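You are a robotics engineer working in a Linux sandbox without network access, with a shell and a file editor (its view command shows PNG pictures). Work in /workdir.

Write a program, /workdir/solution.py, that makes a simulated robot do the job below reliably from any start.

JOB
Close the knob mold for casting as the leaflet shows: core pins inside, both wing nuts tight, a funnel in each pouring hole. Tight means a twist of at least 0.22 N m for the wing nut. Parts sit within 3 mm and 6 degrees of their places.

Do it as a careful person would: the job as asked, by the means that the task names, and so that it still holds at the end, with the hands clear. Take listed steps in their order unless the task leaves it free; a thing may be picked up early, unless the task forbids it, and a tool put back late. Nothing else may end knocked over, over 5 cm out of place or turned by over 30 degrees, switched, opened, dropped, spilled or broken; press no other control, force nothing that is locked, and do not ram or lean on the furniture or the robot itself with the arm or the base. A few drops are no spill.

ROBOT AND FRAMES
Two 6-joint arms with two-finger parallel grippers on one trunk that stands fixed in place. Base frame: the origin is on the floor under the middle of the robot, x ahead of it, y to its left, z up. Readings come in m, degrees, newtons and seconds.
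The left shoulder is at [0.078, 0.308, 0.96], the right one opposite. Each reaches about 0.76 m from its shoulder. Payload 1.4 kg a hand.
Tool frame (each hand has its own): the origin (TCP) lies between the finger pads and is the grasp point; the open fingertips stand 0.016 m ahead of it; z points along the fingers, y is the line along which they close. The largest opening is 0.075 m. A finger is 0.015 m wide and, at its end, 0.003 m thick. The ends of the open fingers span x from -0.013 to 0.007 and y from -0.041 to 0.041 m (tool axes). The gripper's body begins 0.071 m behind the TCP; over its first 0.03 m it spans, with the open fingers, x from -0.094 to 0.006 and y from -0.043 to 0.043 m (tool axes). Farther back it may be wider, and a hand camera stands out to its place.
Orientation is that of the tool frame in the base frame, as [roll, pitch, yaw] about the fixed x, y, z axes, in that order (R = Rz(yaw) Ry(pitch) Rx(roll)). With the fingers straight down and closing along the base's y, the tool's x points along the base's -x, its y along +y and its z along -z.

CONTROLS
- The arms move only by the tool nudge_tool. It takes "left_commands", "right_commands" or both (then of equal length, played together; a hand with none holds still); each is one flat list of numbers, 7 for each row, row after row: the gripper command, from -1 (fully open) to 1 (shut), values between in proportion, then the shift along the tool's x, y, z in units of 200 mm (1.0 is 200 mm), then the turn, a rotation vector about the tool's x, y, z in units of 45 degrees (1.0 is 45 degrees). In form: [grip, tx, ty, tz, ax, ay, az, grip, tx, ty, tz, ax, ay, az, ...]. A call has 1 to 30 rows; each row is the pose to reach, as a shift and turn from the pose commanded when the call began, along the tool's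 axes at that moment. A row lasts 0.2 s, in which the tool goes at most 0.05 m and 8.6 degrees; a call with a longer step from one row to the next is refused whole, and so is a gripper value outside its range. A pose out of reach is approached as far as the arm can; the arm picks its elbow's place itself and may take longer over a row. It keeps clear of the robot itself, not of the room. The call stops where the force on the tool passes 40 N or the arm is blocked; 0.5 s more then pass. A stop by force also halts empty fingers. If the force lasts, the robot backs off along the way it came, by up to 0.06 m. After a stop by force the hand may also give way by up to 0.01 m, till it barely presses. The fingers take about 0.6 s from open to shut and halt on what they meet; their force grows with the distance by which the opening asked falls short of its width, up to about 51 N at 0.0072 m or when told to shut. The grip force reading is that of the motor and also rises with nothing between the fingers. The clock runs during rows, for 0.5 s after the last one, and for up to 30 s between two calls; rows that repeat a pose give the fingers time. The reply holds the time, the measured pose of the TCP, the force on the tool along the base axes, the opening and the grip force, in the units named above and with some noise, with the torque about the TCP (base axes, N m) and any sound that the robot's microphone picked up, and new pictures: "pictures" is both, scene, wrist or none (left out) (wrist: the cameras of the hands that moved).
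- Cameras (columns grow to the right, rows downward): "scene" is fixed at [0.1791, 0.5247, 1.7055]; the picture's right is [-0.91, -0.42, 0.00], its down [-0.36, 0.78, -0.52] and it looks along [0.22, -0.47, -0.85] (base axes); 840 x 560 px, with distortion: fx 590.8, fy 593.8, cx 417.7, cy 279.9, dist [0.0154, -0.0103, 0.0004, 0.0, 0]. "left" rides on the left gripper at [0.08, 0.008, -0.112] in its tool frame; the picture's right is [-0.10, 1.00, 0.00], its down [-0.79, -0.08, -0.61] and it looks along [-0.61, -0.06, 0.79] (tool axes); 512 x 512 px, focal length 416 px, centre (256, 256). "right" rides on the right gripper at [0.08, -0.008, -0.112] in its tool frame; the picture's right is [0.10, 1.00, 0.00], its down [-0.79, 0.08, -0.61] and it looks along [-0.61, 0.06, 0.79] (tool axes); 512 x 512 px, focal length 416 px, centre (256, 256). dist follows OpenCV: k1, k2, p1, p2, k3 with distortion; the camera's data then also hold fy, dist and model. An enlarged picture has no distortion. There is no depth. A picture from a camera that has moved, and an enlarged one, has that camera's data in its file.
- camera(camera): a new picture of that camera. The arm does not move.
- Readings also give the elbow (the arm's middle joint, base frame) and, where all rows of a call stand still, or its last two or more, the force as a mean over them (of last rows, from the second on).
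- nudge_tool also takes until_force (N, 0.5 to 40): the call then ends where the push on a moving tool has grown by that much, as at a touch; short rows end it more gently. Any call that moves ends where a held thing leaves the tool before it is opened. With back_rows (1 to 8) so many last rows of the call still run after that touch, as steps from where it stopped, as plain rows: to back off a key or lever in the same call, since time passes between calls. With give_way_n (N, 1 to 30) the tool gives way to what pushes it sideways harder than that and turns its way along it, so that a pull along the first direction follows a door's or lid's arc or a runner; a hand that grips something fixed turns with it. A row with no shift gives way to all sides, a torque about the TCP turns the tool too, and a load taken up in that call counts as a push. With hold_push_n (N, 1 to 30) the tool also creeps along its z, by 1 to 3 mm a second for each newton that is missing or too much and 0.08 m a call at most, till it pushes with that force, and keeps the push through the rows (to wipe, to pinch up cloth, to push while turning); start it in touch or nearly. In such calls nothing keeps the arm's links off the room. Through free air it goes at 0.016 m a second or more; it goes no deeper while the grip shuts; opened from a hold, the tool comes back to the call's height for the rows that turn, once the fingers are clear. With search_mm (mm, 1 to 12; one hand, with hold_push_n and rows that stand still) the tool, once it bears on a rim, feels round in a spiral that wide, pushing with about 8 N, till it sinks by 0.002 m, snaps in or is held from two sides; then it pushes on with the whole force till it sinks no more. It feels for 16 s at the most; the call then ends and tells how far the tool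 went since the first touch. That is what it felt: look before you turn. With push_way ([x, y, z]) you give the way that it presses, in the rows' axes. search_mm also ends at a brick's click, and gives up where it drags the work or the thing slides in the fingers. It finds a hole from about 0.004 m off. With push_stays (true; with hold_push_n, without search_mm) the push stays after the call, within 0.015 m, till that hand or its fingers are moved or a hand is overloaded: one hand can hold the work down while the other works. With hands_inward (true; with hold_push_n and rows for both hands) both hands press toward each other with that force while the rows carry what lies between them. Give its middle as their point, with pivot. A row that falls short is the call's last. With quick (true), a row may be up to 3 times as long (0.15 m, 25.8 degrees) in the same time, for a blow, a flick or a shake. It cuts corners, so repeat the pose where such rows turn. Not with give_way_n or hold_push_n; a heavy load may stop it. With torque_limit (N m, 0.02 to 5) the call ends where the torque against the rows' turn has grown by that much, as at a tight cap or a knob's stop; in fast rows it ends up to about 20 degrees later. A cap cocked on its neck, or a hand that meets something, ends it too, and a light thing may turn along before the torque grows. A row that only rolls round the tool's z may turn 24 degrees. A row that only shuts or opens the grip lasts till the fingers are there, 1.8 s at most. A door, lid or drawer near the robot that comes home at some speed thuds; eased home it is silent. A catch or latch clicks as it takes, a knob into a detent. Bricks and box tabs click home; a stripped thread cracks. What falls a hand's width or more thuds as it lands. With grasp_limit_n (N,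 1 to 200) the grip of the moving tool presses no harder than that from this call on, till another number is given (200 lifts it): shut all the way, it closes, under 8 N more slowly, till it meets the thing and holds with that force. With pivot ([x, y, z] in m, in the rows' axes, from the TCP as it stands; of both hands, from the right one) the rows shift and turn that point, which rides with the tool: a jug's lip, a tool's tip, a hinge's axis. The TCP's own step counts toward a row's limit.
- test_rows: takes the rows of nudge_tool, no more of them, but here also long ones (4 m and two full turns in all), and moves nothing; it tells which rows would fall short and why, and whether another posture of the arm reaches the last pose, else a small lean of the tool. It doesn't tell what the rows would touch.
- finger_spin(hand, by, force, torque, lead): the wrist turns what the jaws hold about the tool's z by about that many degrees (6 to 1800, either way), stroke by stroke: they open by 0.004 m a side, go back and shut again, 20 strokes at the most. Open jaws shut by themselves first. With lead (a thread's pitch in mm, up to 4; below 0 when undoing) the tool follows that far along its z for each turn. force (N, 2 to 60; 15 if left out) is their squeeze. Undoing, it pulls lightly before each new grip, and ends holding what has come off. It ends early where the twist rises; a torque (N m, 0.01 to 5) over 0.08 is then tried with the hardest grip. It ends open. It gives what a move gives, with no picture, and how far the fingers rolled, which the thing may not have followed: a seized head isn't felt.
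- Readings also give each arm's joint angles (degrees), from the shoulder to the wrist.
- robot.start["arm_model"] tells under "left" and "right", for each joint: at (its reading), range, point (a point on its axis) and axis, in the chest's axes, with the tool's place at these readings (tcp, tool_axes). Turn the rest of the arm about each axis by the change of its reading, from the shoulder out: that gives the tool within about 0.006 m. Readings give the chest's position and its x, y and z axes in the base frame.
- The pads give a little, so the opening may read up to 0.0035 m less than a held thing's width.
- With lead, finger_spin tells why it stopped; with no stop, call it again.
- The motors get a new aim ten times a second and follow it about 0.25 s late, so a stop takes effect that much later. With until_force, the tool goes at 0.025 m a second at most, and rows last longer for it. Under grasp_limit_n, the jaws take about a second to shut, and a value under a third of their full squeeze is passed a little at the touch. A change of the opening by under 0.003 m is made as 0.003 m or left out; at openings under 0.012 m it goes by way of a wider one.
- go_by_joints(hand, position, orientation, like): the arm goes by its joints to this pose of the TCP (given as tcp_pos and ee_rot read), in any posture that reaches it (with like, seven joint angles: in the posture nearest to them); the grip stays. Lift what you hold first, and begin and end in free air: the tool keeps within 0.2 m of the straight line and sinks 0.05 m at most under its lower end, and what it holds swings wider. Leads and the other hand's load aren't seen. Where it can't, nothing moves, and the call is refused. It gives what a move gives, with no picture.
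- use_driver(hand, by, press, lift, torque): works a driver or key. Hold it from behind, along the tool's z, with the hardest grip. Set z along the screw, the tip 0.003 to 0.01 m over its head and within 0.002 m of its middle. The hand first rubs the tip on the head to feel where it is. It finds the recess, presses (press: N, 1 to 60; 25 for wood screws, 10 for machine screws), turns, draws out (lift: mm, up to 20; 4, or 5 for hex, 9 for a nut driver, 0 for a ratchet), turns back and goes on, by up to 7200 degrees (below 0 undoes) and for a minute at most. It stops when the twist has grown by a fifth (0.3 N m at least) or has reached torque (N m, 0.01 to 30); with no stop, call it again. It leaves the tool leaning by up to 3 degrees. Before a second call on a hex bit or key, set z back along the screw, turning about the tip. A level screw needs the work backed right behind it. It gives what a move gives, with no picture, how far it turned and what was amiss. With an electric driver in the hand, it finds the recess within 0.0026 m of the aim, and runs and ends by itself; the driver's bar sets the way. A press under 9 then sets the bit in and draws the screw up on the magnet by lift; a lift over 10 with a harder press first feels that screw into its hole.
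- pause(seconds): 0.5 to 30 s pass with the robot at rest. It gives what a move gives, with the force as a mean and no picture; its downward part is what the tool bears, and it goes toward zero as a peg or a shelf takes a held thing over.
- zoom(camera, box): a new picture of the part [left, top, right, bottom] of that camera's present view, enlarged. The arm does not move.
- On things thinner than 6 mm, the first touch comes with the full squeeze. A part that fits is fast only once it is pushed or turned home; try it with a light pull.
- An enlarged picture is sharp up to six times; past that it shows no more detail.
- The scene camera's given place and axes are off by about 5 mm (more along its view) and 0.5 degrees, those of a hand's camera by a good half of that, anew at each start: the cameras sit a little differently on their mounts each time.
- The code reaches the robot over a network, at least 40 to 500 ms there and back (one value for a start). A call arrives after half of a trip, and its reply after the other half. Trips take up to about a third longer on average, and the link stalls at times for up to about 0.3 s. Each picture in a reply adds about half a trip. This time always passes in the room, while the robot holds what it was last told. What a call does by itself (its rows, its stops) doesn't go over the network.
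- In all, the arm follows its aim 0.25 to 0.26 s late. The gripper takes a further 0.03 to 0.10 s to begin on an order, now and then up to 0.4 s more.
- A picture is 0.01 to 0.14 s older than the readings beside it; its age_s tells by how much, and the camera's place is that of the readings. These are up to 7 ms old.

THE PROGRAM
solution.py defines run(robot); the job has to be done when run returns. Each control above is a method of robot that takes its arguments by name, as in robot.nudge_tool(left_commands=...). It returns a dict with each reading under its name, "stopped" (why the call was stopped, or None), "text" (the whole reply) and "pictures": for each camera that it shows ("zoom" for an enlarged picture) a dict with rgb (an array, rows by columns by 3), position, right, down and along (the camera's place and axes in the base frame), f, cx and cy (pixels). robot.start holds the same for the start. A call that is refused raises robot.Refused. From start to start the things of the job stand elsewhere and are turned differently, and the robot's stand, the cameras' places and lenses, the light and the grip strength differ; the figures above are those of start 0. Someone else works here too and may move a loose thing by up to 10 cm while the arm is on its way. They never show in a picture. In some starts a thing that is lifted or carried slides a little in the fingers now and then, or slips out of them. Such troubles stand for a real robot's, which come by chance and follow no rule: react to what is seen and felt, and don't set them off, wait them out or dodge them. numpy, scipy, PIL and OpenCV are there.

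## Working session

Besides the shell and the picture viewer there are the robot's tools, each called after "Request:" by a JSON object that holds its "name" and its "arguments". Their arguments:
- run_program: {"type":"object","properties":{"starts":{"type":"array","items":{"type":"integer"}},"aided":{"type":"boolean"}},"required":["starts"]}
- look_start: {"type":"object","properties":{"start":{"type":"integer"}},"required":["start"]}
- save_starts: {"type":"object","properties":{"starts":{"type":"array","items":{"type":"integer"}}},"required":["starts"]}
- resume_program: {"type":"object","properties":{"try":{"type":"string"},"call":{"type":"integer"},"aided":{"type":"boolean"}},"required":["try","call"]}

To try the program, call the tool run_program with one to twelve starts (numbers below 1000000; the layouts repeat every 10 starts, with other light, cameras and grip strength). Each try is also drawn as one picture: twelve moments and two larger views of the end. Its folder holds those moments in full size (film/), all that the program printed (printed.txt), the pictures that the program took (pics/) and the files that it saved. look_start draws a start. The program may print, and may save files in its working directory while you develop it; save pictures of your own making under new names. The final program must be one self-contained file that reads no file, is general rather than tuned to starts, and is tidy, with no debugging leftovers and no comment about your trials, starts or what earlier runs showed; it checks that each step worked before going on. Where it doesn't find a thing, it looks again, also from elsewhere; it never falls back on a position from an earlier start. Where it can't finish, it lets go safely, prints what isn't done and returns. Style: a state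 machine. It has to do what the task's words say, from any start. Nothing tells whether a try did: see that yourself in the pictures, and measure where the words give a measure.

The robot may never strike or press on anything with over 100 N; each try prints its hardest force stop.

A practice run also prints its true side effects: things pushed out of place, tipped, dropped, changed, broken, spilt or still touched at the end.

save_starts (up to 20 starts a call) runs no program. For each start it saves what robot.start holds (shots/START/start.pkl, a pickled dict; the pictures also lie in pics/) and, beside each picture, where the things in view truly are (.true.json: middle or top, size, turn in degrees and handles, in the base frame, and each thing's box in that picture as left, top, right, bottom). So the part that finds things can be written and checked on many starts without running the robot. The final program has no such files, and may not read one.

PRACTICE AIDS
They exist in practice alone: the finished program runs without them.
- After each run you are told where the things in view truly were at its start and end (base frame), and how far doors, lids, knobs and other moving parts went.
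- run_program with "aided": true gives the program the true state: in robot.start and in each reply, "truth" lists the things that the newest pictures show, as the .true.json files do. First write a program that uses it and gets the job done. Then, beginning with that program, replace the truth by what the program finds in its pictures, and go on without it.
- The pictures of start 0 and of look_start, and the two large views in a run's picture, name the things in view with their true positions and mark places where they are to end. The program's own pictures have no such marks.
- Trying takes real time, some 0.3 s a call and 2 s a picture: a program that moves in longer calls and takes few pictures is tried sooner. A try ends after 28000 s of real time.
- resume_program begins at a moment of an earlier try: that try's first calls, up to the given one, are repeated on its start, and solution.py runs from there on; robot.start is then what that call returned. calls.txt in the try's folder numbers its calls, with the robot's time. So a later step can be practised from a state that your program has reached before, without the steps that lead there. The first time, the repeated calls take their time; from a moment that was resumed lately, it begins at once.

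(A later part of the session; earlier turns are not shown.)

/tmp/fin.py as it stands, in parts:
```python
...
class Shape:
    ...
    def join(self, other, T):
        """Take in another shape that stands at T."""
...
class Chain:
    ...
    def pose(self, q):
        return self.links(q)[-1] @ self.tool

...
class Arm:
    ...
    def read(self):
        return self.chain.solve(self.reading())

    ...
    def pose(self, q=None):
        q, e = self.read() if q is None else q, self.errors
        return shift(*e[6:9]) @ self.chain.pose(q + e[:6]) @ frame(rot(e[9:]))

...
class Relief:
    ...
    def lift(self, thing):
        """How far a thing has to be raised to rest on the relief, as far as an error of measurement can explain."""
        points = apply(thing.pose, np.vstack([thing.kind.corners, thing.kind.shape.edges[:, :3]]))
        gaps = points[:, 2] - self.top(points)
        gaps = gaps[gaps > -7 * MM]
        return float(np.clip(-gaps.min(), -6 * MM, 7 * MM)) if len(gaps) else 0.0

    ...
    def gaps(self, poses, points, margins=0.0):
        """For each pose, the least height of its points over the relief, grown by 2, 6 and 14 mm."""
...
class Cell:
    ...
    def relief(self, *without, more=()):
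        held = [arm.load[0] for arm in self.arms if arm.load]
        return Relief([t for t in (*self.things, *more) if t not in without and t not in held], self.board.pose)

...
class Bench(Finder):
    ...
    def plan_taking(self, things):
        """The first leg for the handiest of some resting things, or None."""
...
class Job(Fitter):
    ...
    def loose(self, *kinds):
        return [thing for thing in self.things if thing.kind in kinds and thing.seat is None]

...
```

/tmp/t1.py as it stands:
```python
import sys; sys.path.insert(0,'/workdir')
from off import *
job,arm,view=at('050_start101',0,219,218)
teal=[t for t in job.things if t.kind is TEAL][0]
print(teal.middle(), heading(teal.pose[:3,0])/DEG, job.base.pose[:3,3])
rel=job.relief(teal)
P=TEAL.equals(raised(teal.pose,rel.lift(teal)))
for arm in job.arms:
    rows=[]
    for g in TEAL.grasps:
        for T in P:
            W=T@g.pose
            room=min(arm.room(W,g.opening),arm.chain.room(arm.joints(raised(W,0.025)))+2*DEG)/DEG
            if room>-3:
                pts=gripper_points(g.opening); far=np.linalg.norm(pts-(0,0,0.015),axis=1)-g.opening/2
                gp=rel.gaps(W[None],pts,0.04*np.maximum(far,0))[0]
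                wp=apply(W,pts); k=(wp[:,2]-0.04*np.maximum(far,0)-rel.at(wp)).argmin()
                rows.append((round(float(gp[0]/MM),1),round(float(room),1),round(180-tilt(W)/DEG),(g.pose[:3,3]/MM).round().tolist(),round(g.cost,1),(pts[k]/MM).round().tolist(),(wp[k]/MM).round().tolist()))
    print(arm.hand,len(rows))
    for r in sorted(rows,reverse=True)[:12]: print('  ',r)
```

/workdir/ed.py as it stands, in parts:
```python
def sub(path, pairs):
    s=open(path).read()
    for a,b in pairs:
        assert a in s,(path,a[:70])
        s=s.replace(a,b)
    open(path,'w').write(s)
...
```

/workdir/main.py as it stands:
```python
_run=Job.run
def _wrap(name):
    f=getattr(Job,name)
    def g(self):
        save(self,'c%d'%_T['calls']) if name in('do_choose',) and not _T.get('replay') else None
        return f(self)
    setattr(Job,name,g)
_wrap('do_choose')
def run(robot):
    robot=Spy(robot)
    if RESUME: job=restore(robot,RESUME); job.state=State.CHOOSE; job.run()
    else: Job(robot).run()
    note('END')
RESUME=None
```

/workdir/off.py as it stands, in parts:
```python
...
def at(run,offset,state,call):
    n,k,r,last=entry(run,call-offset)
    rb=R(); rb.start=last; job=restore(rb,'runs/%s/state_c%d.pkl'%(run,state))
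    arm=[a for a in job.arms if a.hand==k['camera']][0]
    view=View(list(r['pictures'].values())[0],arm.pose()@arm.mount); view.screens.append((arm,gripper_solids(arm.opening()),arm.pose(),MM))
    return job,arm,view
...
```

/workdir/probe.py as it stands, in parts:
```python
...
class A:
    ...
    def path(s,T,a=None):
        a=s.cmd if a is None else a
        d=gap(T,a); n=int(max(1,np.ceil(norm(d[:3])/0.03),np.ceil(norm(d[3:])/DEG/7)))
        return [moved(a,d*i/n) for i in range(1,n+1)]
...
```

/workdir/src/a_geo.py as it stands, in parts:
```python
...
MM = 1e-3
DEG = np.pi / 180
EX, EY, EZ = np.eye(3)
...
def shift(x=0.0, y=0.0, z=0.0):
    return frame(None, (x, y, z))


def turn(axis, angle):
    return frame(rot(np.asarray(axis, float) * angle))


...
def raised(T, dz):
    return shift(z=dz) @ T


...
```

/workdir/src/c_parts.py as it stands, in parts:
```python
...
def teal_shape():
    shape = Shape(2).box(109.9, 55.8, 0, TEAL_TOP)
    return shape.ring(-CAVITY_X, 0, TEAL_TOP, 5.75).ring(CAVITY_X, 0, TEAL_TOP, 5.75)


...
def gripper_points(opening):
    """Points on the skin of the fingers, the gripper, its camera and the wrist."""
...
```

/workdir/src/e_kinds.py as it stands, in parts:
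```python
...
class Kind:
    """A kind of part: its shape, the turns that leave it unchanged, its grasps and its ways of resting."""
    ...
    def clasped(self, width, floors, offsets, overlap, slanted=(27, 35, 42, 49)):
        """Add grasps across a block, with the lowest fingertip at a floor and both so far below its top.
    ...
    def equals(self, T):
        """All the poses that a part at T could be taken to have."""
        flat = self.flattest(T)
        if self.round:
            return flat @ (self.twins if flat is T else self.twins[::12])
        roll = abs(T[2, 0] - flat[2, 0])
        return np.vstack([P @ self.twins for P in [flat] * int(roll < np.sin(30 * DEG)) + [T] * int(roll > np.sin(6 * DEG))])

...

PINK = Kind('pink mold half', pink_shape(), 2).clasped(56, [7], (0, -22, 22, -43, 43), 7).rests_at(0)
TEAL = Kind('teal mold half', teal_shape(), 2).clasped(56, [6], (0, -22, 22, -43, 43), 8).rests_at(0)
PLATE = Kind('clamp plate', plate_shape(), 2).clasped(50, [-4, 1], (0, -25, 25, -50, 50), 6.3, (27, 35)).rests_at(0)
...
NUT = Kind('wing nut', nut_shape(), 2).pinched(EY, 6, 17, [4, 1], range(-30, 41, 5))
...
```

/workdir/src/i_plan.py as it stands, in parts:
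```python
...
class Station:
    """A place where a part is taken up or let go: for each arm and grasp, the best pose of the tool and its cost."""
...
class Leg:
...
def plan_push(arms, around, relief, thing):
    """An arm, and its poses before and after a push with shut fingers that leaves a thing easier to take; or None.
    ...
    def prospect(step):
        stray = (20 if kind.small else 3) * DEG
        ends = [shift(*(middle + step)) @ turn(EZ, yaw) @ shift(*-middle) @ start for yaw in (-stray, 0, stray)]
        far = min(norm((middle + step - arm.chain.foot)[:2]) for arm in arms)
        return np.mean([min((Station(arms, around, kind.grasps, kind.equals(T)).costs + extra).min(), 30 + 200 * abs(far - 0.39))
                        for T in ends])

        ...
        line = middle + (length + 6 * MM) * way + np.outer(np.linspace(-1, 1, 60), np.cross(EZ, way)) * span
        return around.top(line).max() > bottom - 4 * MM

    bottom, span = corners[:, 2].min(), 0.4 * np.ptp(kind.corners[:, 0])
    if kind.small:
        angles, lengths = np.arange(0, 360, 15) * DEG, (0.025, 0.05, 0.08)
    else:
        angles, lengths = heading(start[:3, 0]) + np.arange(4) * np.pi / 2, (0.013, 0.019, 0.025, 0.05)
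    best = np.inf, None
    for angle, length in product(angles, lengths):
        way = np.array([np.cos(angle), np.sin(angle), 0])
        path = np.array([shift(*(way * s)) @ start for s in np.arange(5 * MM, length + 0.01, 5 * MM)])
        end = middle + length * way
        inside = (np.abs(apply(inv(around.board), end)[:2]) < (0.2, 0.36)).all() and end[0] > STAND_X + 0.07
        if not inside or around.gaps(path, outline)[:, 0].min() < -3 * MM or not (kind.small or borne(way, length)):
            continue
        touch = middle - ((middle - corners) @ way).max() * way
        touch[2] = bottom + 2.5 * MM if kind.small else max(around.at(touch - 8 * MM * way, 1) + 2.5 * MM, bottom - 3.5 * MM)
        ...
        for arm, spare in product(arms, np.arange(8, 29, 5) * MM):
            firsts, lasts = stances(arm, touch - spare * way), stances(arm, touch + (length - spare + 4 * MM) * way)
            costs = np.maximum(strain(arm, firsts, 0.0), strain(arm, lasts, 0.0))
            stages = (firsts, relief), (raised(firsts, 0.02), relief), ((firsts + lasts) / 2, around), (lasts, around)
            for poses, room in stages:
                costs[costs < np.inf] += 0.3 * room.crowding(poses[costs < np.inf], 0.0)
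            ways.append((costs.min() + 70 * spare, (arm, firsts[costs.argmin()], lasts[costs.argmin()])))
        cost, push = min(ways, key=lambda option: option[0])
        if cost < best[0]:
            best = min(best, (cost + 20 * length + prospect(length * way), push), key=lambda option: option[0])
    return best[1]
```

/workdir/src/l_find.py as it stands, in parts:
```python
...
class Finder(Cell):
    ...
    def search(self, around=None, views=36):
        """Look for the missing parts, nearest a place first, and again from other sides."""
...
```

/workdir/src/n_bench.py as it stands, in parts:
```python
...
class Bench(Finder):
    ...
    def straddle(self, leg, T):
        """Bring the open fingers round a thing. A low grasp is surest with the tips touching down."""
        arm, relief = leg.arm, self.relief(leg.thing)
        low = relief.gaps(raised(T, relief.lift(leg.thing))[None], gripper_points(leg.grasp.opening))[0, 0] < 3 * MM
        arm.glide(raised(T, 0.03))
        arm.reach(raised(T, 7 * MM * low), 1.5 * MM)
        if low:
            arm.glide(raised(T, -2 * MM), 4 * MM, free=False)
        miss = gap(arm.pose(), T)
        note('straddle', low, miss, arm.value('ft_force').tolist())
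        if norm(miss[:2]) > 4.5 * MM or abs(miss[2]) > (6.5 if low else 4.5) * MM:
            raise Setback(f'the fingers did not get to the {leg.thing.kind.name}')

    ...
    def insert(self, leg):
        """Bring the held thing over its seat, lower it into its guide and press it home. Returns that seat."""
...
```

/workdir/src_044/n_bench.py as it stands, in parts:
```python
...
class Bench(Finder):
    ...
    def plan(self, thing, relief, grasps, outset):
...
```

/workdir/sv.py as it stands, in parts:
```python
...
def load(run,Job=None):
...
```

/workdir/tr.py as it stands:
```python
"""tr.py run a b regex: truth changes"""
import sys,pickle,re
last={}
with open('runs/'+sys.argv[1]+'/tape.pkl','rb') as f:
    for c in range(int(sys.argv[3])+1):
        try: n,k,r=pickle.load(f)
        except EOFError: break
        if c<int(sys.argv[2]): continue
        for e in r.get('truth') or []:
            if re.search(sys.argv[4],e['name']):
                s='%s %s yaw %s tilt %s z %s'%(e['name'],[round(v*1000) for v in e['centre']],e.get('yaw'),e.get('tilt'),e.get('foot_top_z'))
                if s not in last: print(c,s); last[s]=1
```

View /workdir/v/a.png

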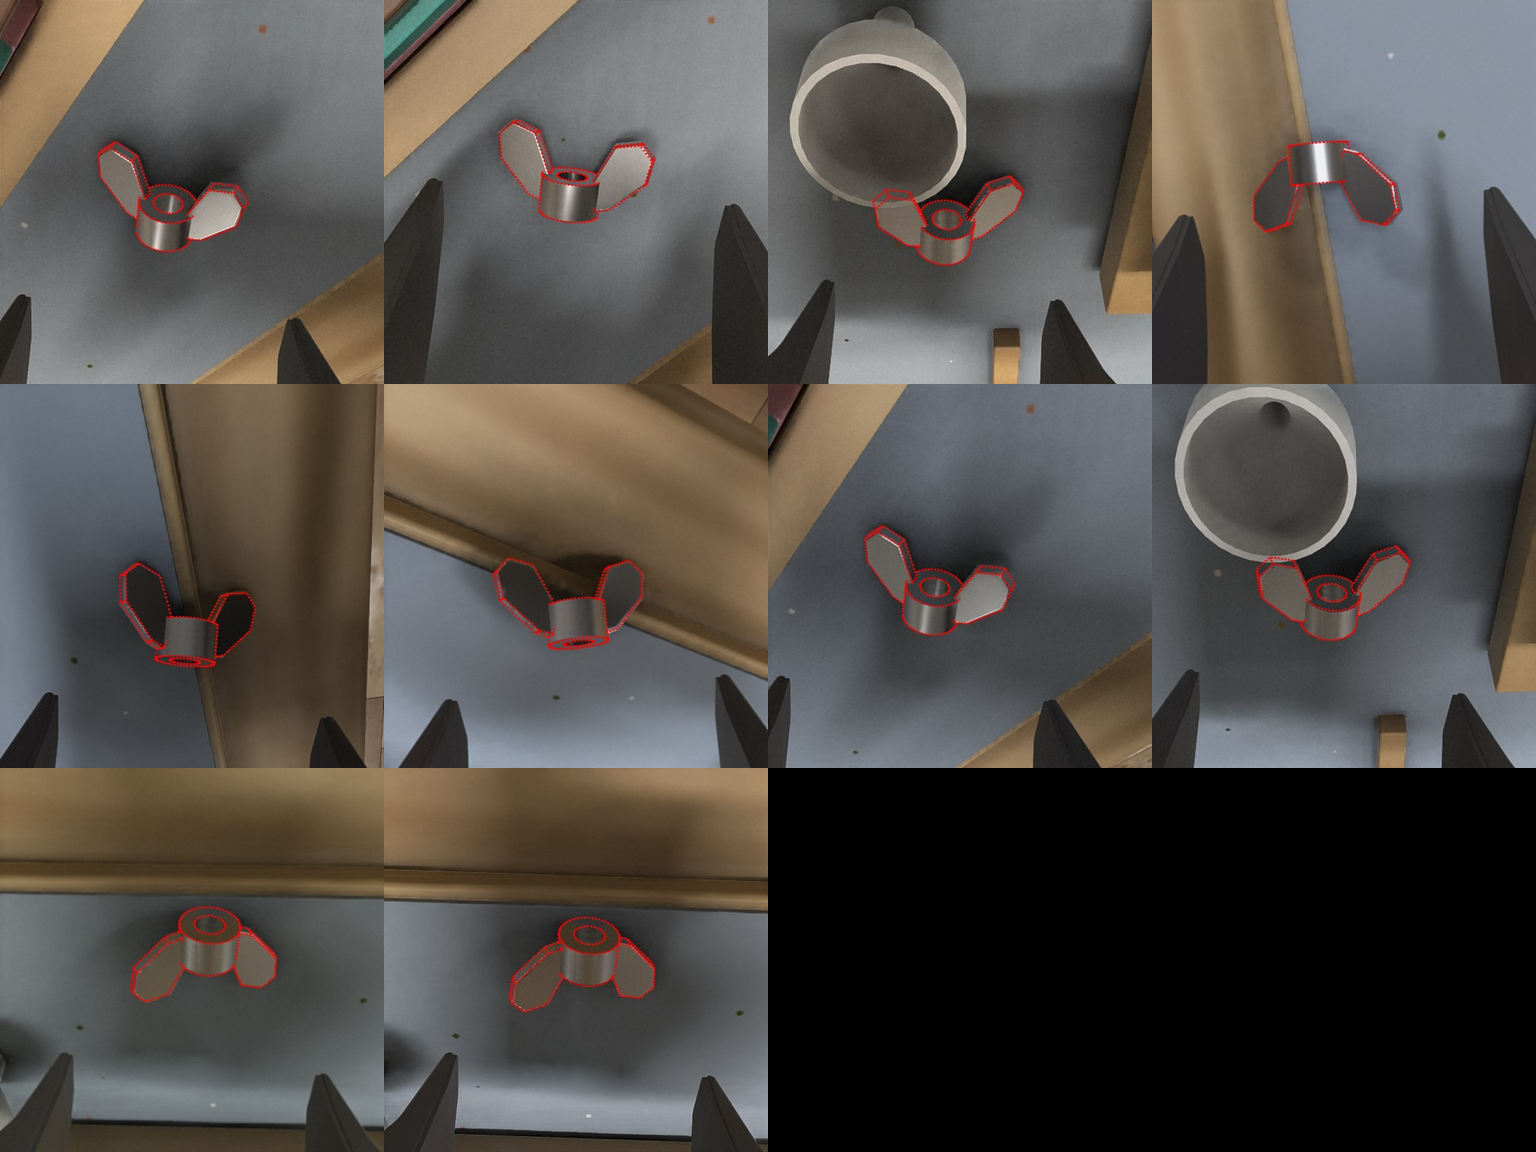

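```bash
cd /workdir && cat > /tmp/gs3.py <<'E'
import re,glob,collections,pickle,numpy as np
from scipy.spatial.transform import Rotation
out=[]
for p in sorted(glob.glob('runs/04[79]_*/log.txt')+glob.glob('runs/050_*/log.txt')):
    ev={}; plan=None; L=open(p).read().split('\n')
    for i,l in enumerate(L):
        m=re.search(r'\] plan (.*?) (left|right) (\S+) (\w+) w (\S+)',l)
        if m: plan=(m[1],m[2],round(float(m[5])*1000,1))
        m=re.match(r'\[(\d+) \d+s\] straddle (\w+) \[(.*?)\]',l)
        if m: st=(int(m[1]),m[2],m[3].split()[2])
        m=re.search(r'\] closed (\S+)',l)
        if m and plan[0]=='wing nut' and plan[2]==45: ev[st[0]]=(plan[1],st[1],st[2],round(float(m[1])*1000))
    if not ev: continue
    with open(p.replace('log.txt','tape.pkl'),'rb') as f:
        for j in range(max(ev)+1):
            n,k,r=pickle.load(f)
            if j in ev:
                R=Rotation.from_euler('xyz',r[ev[j][0]+'_ee_rot'],degrees=True).as_matrix()
                out.append((round(abs(np.degrees(np.arcsin(R[2,1])))),round(np.degrees(np.arcsin(R[2,0]))),*ev[j][1:],p[9:].split('/')[0][5:]))
print('; '.join(' '.join(map(str,o)) for o in sorted(out)))
E
python3 /tmp/gs3.py
```

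```text
0 -48 True 2.2 41 84; 0 -47 True 3.4 41 84; 0 -31 False 1.1 42 104; 0 -31 True 3.7 41 92; 0 -25 True -1.5 41 106; 0 -20 False -1.3 41 88; 0 -18 False -0.2 41 86; 0 -18 True -1.6 12 109; 0 -18 True 5.6 9 99; 0 -14 False 0.7 12 94; 0 -13 False 0.1 15 104; 0 -13 False 0.4 41 84; 0 -9 True -0.7 18 91; 0 3 False 0.2 42 108; 0 16 True 4.3 0 105; 0 19 True -1.1 41 108; 0 19 True -2.2 41 98; 1 -46 True 0.3 42 108; 1 -43 True 0.8 42 109; 1 -43 True 3.2 41 98; 1 -40 True -1.5 42 91; 1 -32 True -0.2 41 99; 1 -31 True 0.4 42 94; 1 -30 True 1.9 42 107; 1 -29 True 2.2 41 87; 1 -28 True 3.1 41 102; 1 -26 False 0.2 42 97; 1 -25 True -1.6 41 96; 1 -22 False -0.2 41 88; 1 -22 False -1.4 41 82; 1 -16 True 3. 26 109; 1 -10 False -0. 41 81; 1 -2 True -3.8 41 99; 1 5 True 3. 25 106; 1 9 True 4. 0 106; 1 14 False 0.7 25 109; 1 16 False 0.3 9 106; 1 16 True -2.5 41 96; 1 19 True -2.4 13 109; 1 20 False -1. 42 99; 1 35 True 4.9 0 95; 2 -47 True 0.4 42 99; 2 -43 True 0.5 42 109; 2 -42 True -0.9 42 103; 2 -41 True 3. 0 96; 2 -40 True 2.3 42 83; 2 -38 True 1.7 42 105; 2 -37 True 1.9 41 107; 2 -37 True 2.3 41 97; 2 -33 True -0.2 41 93; 2 -33 True 2.3 41 87; 2 -18 True -1.4 41 91; 2 -16 True 3.5 12 99; 2 5 True 1.5 12 106; 2 22 True -0.1 0 91; 2 23 True 1.9 0 81; 2 31 False -0.2 42 94; 3 -46 True 0.3 42 95; 3 -46 True 0.4 41 81; 3 -7 True -0.5 18 91; 3 18 True 5.2 42 82; 3 30 True -1.7 42 92; 4 -43 False 2.1 42 93; 4 -12 False -0.1 0 105; 4 31 True -0.9 41 102; 5 -44 True 1.8 12 105; 5 -28 True 2.6 15 81; 6 -21 False -0. 41 80; 6 36 True 0.8 42 90; 7 -33 True -1.7 41 90; 7 12 False 0.8 42 80; 7 32 True -1.6 41 100; 8 30 True -0.4 42 100; 14 9 True 3.2 42 105; 20 5 True 4.8 42 95
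```

```bash
cd /workdir && cat > /tmp/e3.py <<'E'
import sys; sys.path.insert(0,'/workdir')
from ed import *
sub('src/n_bench.py',[("""        low = relief.gaps(raised(T, relief.lift(leg.thing))[None], gripper_points(leg.grasp.opening))[0, 0] < 3 * MM
""","""        over = relief.gaps(raised(T, relief.lift(leg.thing))[None], gripper_points(leg.grasp.opening))[0, 0]
        low = over < (7 if leg.thing.kind is NUT and leg.grasp.width > 0.03 else 3) * MM
        T = raised(T, -low * max(over - 2 * MM, 0))
""")])
E
python3 /tmp/e3.py && ./mk.sh main.py && grep -n "" runs/050_start101/log.txt | sed -n '/seat \[/,$p' | grep -v "colour\|try \|examine\|settle\|>> \|hover\|load\|down\|PLACED" | cut -c1-150 | sed -n '1,60p' | tail -45; sed -i 's/room>-3/room>-0.9/' /tmp/t1.py; python3 /tmp/t1.py
```

```text
162:[220 565s] push teal mold half left [674.0, 55.0, 763.0] [32.5 -43.1 0. 0. 0. 0. ] 40
163:[221 565s] spot teal mold half 0.99 231 [0.5 0.9 1.3 0. 0.2 -0.1]
166:[228 578s] block teal mold half 0.988 0.927
168:[228 578s] found [('late', 647, -146, 764, 0), (' nut', 389, 98, 760, 92), ('nnel', 552, -278, 774, 0), (' nut', 414, -228, 759, 91), ('nnel', 376
171:[229 592s] push teal mold half left [693.0, 27.0, 765.0] [7. -15.5 0. 0. 0. 0. ] 40
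172:[230 592s] spot teal mold half 0.981 252 [-2.6 -2.2 -0.5 0.3 0.5 -0.2]
175:[238 604s] block teal mold half 0.996 0.894
177:[238 604s] found [('late', 647, -146, 764, 0), (' nut', 389, 98, 760, 92), ('nnel', 552, -278, 774, 0), (' nut', 414, -228, 759, 91), ('nnel', 376
180:[239 618s] push teal mold half left [695.0, 24.0, 765.0] [6.6 -15.6 0. 0. 0. 0. ] 40
181:[240 618s] spot teal mold half 0.972 224 [-2.8 -2.4 -0.3 0.3 0.4 -0.1]
184:[247 628s] block teal mold half 0.994 0.894
186:[247 628s] found [('late', 647, -146, 764, 0), (' nut', 389, 98, 760, 92), ('nnel', 552, -278, 774, 0), (' nut', 414, -228, 759, 91), ('nnel', 376
189:[249 649s] push teal mold half right [696.0, 22.0, 766.0] [15.7 6.4 0. 0. 0. 0. ] 40
190:[250 649s] spot teal mold half 0.922 316 [1.1 1.6 1.3 0.2 0.2 0.2]
193:[258 668s] block teal mold half 0.987 0.952
195:[258 668s] found [('late', 647, -146, 764, 0), (' nut', 389, 98, 760, 92), ('nnel', 552, -278, 774, 0), (' nut', 414, -228, 759, 91), ('nnel', 376
198:[260 688s] push teal mold half right [697.0, 21.0, 764.0] [15.7 6.4 0. 0. 0. 0. ] 40
199:[261 688s] spot teal mold half 0.918 317 [2.3 4.4 1.8 0.3 0.3 0.5]
202:[270 709s] block teal mold half 0.991 0.964
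204:[270 709s] found [('late', 647, -146, 764, 0), (' nut', 389, 98, 760, 92), ('nnel', 552, -278, 774, 0), (' nut', 414, -228, 759, 91), ('nnel', 376
207:[272 730s] push teal mold half right [700.0, 22.0, 764.0] [15.7 6.6 0. 0. 0. 0. ] 40
208:[273 730s] spot teal mold half 0.936 318 [2.4 4.1 2. 0.3 0.2 0.5]
211:[282 751s] block teal mold half 0.994 0.958
213:[282 751s] found [('late', 647, -146, 764, 0), (' nut', 389, 98, 760, 92), ('nnel', 552, -278, 774, 0), (' nut', 414, -228, 759, 91), ('nnel', 376
216:[283 764s] push teal mold half left [702.0, 23.0, 764.0] [6.7 -15.6 0. 0. 0. 0. ] 40
217:[284 764s] spot teal mold half 0.99 242 [-1.2 0.2 0.8 0.3 0.2 -0. ]
220:[292 776s] block teal mold half 0.986 0.894
222:[292 776s] found [('late', 647, -146, 764, 0), (' nut', 389, 98, 760, 92), ('nnel', 552, -278, 774, 0), (' nut', 414, -228, 759, 91), ('nnel', 376
225:[293 792s] push teal mold half left [703.0, 25.0, 765.0] [21.2 -49.7 0. 0. 0. 0. ] 48
226:[294 792s] spot teal mold half 0.966 250 [-2.3 -1.3 -0.3 0.3 0.2 0. ]
229:[302 805s] block teal mold half 0.982 0.906
231:[302 805s] found [('late', 647, -146, 764, 0), (' nut', 389, 98, 760, 92), ('nnel', 552, -278, 774, 0), (' nut', 414, -228, 759, 91), ('nnel', 376
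234:[302 805s] SETBACK PUSH there is no way to take the teal mold half
238:[304 811s] block teal mold half 0.911 1
240:[304 811s] found [('late', 647, -146, 764, 0), (' nut', 389, 98, 760, 92), ('nnel', 552, -278, 774, 0), (' nut', 414, -228, 759, 91), ('nnel', 376
243:[304 811s] SETBACK PUSH there is no way to take the teal mold half
247:[306 818s] block teal mold half 0.974 1
249:[306 818s] found [('late', 647, -146, 764, 0), (' nut', 389, 98, 760, 92), ('nnel', 552, -278, 774, 0), (' nut', 414, -228, 759, 91), ('nnel', 376
252:[306 818s] SETBACK PUSH there is no way to take the teal mold half
256:[308 825s] block teal mold half 0.974 1
258:[308 825s] found [('late', 647, -146, 764, 0), (' nut', 389, 98, 760, 92), ('nnel', 552, -278, 774, 0), (' nut', 414, -228, 759, 91), ('nnel', 376
261:[308 825s] SETBACK PUSH there is no way to take the teal mold half
265:[310 831s] block teal mold half 0.972 1
267:[310 831s] found [('late', 647, -146, 764, 0), (' nut', 389, 98, 760, 92), ('nnel', 552, -278, 774, 0), (' nut', 414, -228, 759, 91), ('nnel', 376
270:[310 831s] SETBACK PUSH there is no way to take the teal mold half
[0.67 0.05 0.76] 37.05679329663496 [0.53 0.04 0.75]
left 12
   (-11.2, 13.3, 44, [-47.0, 2.0, 24.0], 8.8, [87.0, 22.0, -98.0], [504.0, 4.0, 784.0])
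   (-18.3, 7.0, 44, [-26.0, 2.0, 24.0], 7.3, [98.0, 22.0, -98.0], [514.0, 13.0, 777.0])
   (-25.7, 22.8, 51, [-48.0, 2.0, 23.0], 8.8, [87.0, 13.0, -98.0], [507.0, -7.0, 769.0])
   (-25.8, 13.0, 50, [-48.0, 2.0, 22.0], 7.3, [87.0, 13.0, -98.0], [507.0, -8.0, 769.0])
   (-35.4, 4.7, 51, [17.0, 2.0, 23.0], 7.3, [98.0, 22.0, -98.0], [550.0, 36.0, 760.0])
   (-35.7, 18.3, 51, [-27.0, 2.0, 23.0], 7.3, [98.0, 22.0, -98.0], [515.0, 9.0, 760.0])
   (-46.2, 4.8, 44, [-47.0, 2.0, 24.0], 7.4, [77.0, -13.0, -98.0], [531.0, -39.0, 799.0])
   (-49.7, 12.4, 51, [-5.0, 2.0, 23.0], 5.8, [98.0, 22.0, -98.0], [532.0, 22.0, 760.0])
   (-58.6, 1.9, 51, [-5.0, 2.0, 23.0], 4.4, [98.0, -22.0, -124.0], [540.0, -41.0, 786.0])
   (-61.8, 14.2, 51, [-48.0, 2.0, 23.0], 7.4, [77.0, -13.0, -98.0], [531.0, -43.0, 783.0])
   (-65.9, -0.8, 51, [-48.0, 1.0, 23.0], 6.0, [77.0, 4.0, -98.0], [532.0, -44.0, 779.0])
   (-78.0, 9.1, 51, [-27.0, 2.0, 23.0], 5.9, [98.0, -13.0, -98.0], [537.0, -40.0, 767.0])
right 16
   (-6.5, 5.5, 49, [-48.0, -1.0, 20.0], 5.8, [87.0, 22.0, -98.0], [540.0, -67.0, 770.0])
   (-9.1, 0.9, 50, [-48.0, -2.0, 23.0], 7.4, [98.0, 13.0, -98.0], [528.0, -63.0, 767.0])
   (-25.7, 9.6, 51, [-48.0, 2.0, 23.0], 8.8, [87.0, 13.0, -98.0], [507.0, -7.0, 769.0])
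   (-25.8, 12.2, 50, [-48.0, 2.0, 22.0], 7.3, [87.0, 13.0, -98.0], [507.0, -8.0, 769.0])
   (-26.1, 14.6, 49, [-48.0, 1.0, 20.0], 5.8, [87.0, 13.0, -98.0], [507.0, -8.0, 769.0])
   (-61.8, 15.1, 51, [-48.0, 2.0, 23.0], 7.4, [77.0, -13.0, -98.0], [531.0, -43.0, 783.0])
   (-62.4, 6.8, 49, [-48.0, -1.0, 22.0], 5.9, [77.0, 22.0, -98.0], [533.0, -48.0, 781.0])
   (-63.0, 10.2, 50, [-48.0, -1.0, 23.0], 6.0, [77.0, 4.0, -98.0], [535.0, -47.0, 781.0])
   (-64.4, 15.5, 50, [-48.0, 1.0, 22.0], 5.9, [77.0, -13.0, -98.0], [532.0, -44.0, 780.0])
   (-65.4, 11.5, 49, [-48.0, -1.0, 20.0], 4.4, [77.0, 22.0, -98.0], [532.0, -47.0, 778.0])
   (-65.5, 12.6, 50, [-48.0, -0.0, 22.0], 4.5, [77.0, 4.0, -98.0], [534.0, -46.0, 779.0])
   (-65.9, 18.0, 51, [-48.0, 1.0, 23.0], 6.0, [77.0, 4.0, -98.0], [532.0, -44.0, 779.0])
```

```bash
cd /workdir && for r in 044_start61 046_start71 047_start81 049_start91; do echo $r; grep -A6 "plan teal" runs/$r/log.txt | grep -v "colour\|>> " | cut -c1-130 | head -16; done; python3 tr.py 050_start101 0 400 'teal|base' | head -12; cat plot.py | head -20
```

```text
044_start61
[163 400s] plan teal mold half left 18.9 False w 0.056 lean put 36 part tilt 0
[165 412s] spot teal mold half 0.938 309 [-0.2 -1.1 2.5 -0. 0.3 -0.3]
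[165 412s] approach [-0.2 -1.1 2.5 -0. 0.3 -0.3] lean 36.6
[169 418s] closed 0.0589 59.1 [0.9 1.7 0.2 0.5 0.1 -0. ]
[171 420s] load 0.721 236 1.71 [-2.1 0.2 0.6 -0.6 0.1 -0.3]
[171 420s] plan teal mold half left 8.68 False w 0.056 lean put 36.3 part tilt 0
[174 433s] relay [-1.9 -1.2 -1. -0.1 0.1 -0.1] [-3.9, 1.2, 7.2]
[178 437s] spot teal mold half 0.928 295 [-0.6 -1.4 -0.7 0.2 0. 0.1]
[178 437s] plan teal mold half left 1.57 True w 0.056 lean put 30.5 part tilt 0.472
[180 440s] spot teal mold half 1 216 [0.2 0.1 -0.2 0. 0.2 -0.1]
[180 440s] approach [0.3 0.1 -0.2 0. 0.2 -0.1] lean 29.8
[183 446s] closed 0.0529 58.4 [-0.7 -0.3 -1.5 -0.1 0.2 0.3]
[185 447s] plan teal mold half left 0.904 True w 0.056 lean put 30.4 part tilt 0.472
[191 462s] hover [-0.1 0.3 8. -0.1 0.1 0.5]
[192 466s] down [0.7 0.2 5.7 0.1 -0.1 0.1] [2.8, -0.5, 4.0]
[193 466s] load 0.943 215 6.5 [4.4 -0.1 2.8 0.4 -1. -0.5]
046_start71
[273 541s] plan teal mold half right 23 False w 0.056 lean put 49 part tilt 0
[276 559s] spot teal mold half 0.963 309 [2.4 3.3 3.3 0.7 0. -0. ]
[276 559s] approach [2.4 3.1 3.3 0.7 0. -0. ] lean 49.6
[280 564s] closed 0.0565 57.5 [0.8 -0.2 -1.9 0.3 -0.2 -0.7]
[282 565s] load 0.979 68 4.35 [-2.7 3.5 0.9 -3.4 -0.2 -3. ]
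--
[290 580s] plan teal mold half left 1.59 True w 0.056 lean put 27.1 part tilt 0.507
[293 592s] spot teal mold half 1 220 [-0.2 -0.7 1.6 -0. -0.1 0.1]
[293 592s] approach [-0.2 -0.7 1.6 -0. -0.1 0.1] lean 27.5
[297 598s] closed 0.053 58.6 [0.7 -0.4 -1.3 0.2 -0.1 -0. ]
[299 599s] load 0.927 226 0.524 [-0.2 -0.1 -0.3 -0.1 0.2 0.3]
047_start81
[222 492s] plan teal mold half right 23.5 False w 0.056 lean put 49 part tilt 0
[225 507s] spot teal mold half 0.898 292 [1. 3. 2.9 0.5 0.2 -0. ]
[225 507s] approach [1.1 2.9 2.9 0.5 0.2 -0. ] lean 49.3
[229 511s] straddle True [1.4 1.3 0.5 0.1 -0.7 -0.1] [-7.1, -4.0, 1.5]
[230 513s] closed 0.056 58.9 [2.3 0.2 0.9 -0.2 -0.6 -0.3]
[232 514s] load 0.732 71 3.07 [-1.1 1.1 -1.4 -1.7 0.5 -1.9]
--
[240 528s] plan teal mold half left 1.42 True w 0.056 lean put 27.1 part tilt 0.254
[243 540s] spot teal mold half 0.995 215 [-0.7 0.2 1.4 0.1 -0.1 0.1]
[243 540s] approach [-0.7 0.2 1.4 0.1 -0.1 0.1] lean 27.3
[247 544s] straddle False [-0.4 0.1 -0.3 0.1 -0. -0.2] [5.2, -3.7, -1.7]
[248 546s] closed 0.053 58.8 [-0.4 0.3 -0.6 0.1 0. -0.4]
[250 547s] load 0.907 225 1.03 [-0.4 -0.1 -1.2 -0.1 -0.3 0.2]
049_start91
[197 518s] plan teal mold half right 23.8 False w 0.056 lean put 49 part tilt 0
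[200 537s] spot teal mold half 0.976 330 [1.3 2.6 3.9 0.5 0.4 -0.3]
[200 537s] approach [1.4 2.5 3.9 0.5 0.4 -0.3] lean 49.5
[205 544s] straddle True [0.5 -0.6 1.5 -0. -0.1 -0.3] [3.8, 1.9, 0.1]
[206 546s] closed 0.0566 58.6 [1.3 -0.7 0.7 -0. -0.1 -0.6]
[208 547s] load 0.933 75 4.55 [-3.1 3.7 0.3 -3.4 -1.4 -3.8]
--
[215 560s] plan teal mold half left 2.05 True w 0.056 lean put 35.5 part tilt 0.537
[218 572s] spot teal mold half 0.995 188 [-0.1 -0.1 1.1 0.2 0.1 0.5]
[218 572s] approach [-0.1 -0.1 1.1 0.2 0.1 0.5] lean 35.2
[222 578s] straddle False [0.9 0.1 -0.1 0.1 -0.1 -0.1] [-1.5, 2.2, 0.8]
[223 580s] closed 0.053 58.7 [0. -0. -1.5 0.3 0. -0.1]
0 teal mold half [665, 45, 765] yaw -144.0 tilt 0 z [0.751, 0.779]
0 clamp base [525, 35, 795] yaw -90.0 tilt 0 z [0.751, 0.839]
224 teal mold half [683, 17, 765] yaw -156.0 tilt 0 z [0.751, 0.779]
225 teal mold half [683, 16, 765] yaw -156.0 tilt 0 z [0.751, 0.779]
234 teal mold half [685, 14, 765] yaw -158.0 tilt 0 z [0.751, 0.779]
243 teal mold half [686, 12, 765] yaw -159.0 tilt 0 z [0.751, 0.779]
253 teal mold half [689, 13, 765] yaw -158.0 tilt 0 z [0.751, 0.779]
265 teal mold half [692, 14, 765] yaw -158.0 tilt 0 z [0.751, 0.779]
277 teal mold half [693, 15, 765] yaw -158.0 tilt 0 z [0.751, 0.779]
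298 teal mold half [708, -8, 763] yaw -160.0 tilt 9 z [0.74, 0.786]
import cv2, numpy as np
def plot(series,w=560,h=360,title=''):
    im=np.full((h,w,3),255,np.uint8)
    X=np.concatenate([np.asarray(s[0],float) for s in series]);Y=np.concatenate([np.asarray(s[1],float) for s in series])
    x0,x1,y0,y1=X.min(),X.max()+1e-9,Y.min(),Y.max()+1e-9
    f=lambda x,y:(int(45+(x-x0)/(x1-x0)*(w-55)),int(h-22-(y-y0)/(y1-y0)*(h-42)))
    for t in np.linspace(0,1,5):
        y=y0+t*(y1-y0);x=x0+t*(x1-x0)
        cv2.line(im,f(x0,y),f(x1,y),(225,225,225));cv2.line(im,f(x,y0),f(x,y1),(225,225,225))
        cv2.putText(im,'%.3g'%y,(0,f(x0,y)[1]),0,0.4,(0,0,0));cv2.putText(im,'%.3g'%x,(f(x,y0)[0]-22,h-6),0,0.4,(0,0,0))
    for k,(x,y) in enumerate(series):
        c=[(220,0,0),(0,150,0),(0,0,220),(200,150,0),(180,0,180),(0,160,160)][k%6]
        P=[f(a,b) for a,b in zip(x,y)]
        for a,b in zip(P,P[1:]): cv2.line(im,a,b,c,1,cv2.LINE_AA)
        for a in P: cv2.circle(im,a,2,c,-1)
    cv2.putText(im,title,(60,14),0,0.5,(0,0,0)); return im
```

```bash
cd /workdir && cat > /tmp/t2.py <<'E'
import sys,time; sys.path.insert(0,'/workdir')
from off import *
job,arm,view=at('050_start101',0,219,218)
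teal=[t for t in job.things if t.kind is TEAL][0]
rel=job.relief(teal); rng=np.random.default_rng(0)
T0=shift(0.665,0.045,0.751)@turn(EZ,36*DEG)
Ps=[shift(*rng.uniform(-7,7,2)*MM)@T0@turn(EZ,rng.uniform(-2,2)*DEG) for _ in range(16)]
far=[shift(rng.uniform(0.63,0.68),rng.uniform(-0.1,0.17),0.751)@turn(EZ,rng.uniform(0,np.pi)) for _ in range(40)]
far=[T for T in far if rel.gaps(T[None],TEAL.corners)[0,0]>-12*MM]
for name,a in (('now',([6],(0,-22,22,-43,43),8)),('floor',([6,12],(0,-22,22,-43,43),8)),('floor+p',([6,12],(0,-22,22,-43,43),8,(27,34,40,45,49))),('floor+x',([6,12],(0,-25,25,-48,48),8)),('all',([6,12],(0,-24,24,-47,47),7,(27,34,40,45,49)))):
    K=Kind('t',teal_shape(),2).clasped(56,*a); t=time.time()
    c=lambda T:(Station(job.arms,rel,K.grasps,K.equals(T)).costs+[g.cost for g in K.grasps]).min()
    print(name,len(K.grasps),np.round([c(T) for T in Ps]),'far',np.isfinite([c(T) for T in far]).sum(),len(far),round(time.time()-t,1))
E
python3 /tmp/t2.py
```

```text
now 442 [10. 10. 12. inf 10. 11. 10. 10. 12. 12. 11. 11. 12. 10. 11. 12.] far 24 27 0.8
floor 736 [10. 10. 10. 17. 10. 11. 10. 10. 10. 11. 10. 10. 10. 10. 10.  9.] far 24 27 1.0
floor+p 844 [10. 10. 10. 17.  8. 11. 10. 10.  8. 11. 10. 10. 10. 10. 10.  9.] far 25 27 1.2
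floor+x 736 [10.  8. 10. 12.  9.  9.  8.  8. 10. 10. 10. 10. 10.  9. 10. 10.] far 25 27 1.0
all 954 [10. 10. 10. 12.  7. 10. 10. 10.  9. 10. 10. 10. 10. 10.  8.  7.] far 25 27 1.2
```

```bash
cd /workdir && cat > /tmp/e4.py <<'E'
import sys; sys.path.insert(0,'/workdir')
from ed import *
sub('src/e_kinds.py',[("clasped(56, [7], (0, -22, 22, -43, 43), 7)","clasped(56, [7, 11], (0, -22, 22, -43, 43, -48, 48), 7)"),
("clasped(56, [6], (0, -22, 22, -43, 43), 8)","clasped(56, [6, 12], (0, -22, 22, -43, 43, -48, 48), 8)")])
sub('src/i_plan.py',[("    best = np.inf, None\n    for angle, length","    best, outlook = (np.inf, None), prospect(np.zeros(3))\n    for angle, length"),
("""        if cost < best[0]:
            best = min(best, (cost + 20 * length + prospect(length * way), push), key=lambda option: option[0])
""","""        if cost < best[0] and (after := prospect(length * way)) < max(outlook + 2, 30):
            best = min(best, (cost + 20 * length + after, push), key=lambda option: option[0])
""")])
E
python3 /tmp/e4.py && ./mk.sh main.py && python3 final.py /tmp/fin.py && cat > /tmp/t3.py <<'E'
import sys,time; sys.path.insert(0,'/workdir')
from off import *
job,arm,view=at('050_start101',0,219,218)
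t=time.time(); leg=job.plan_taking(job.loose(TEAL)); print(leg and leg.grasp.pose[:3,3]/MM,time.time()-t)
teal=job.loose(TEAL)[0]; t=time.time(); print(plan_push(job.arms,job.relief(teal),job.relief(),teal) is not None,time.time()-t)
E
python3 /tmp/t3.py; cat lgs.sh
```

```text
2573 lines
  note plan teal mold half right 22.1 False w 0.056 lean put 49 part tilt 0
[-53.08  -1.46  20.37] 4.298011779785156
True 11.693403482437134
#!/bin/bash
# logs of the last batch: lgs.sh grep-pattern [width]
n=$(ls /workdir/runs | tail -1 | cut -c1-3); for d in /workdir/runs/${n}_*; do echo "== $(basename $d)"; grep -E "$1" $d/log.txt | cut -c1-${2:-200}; done
```

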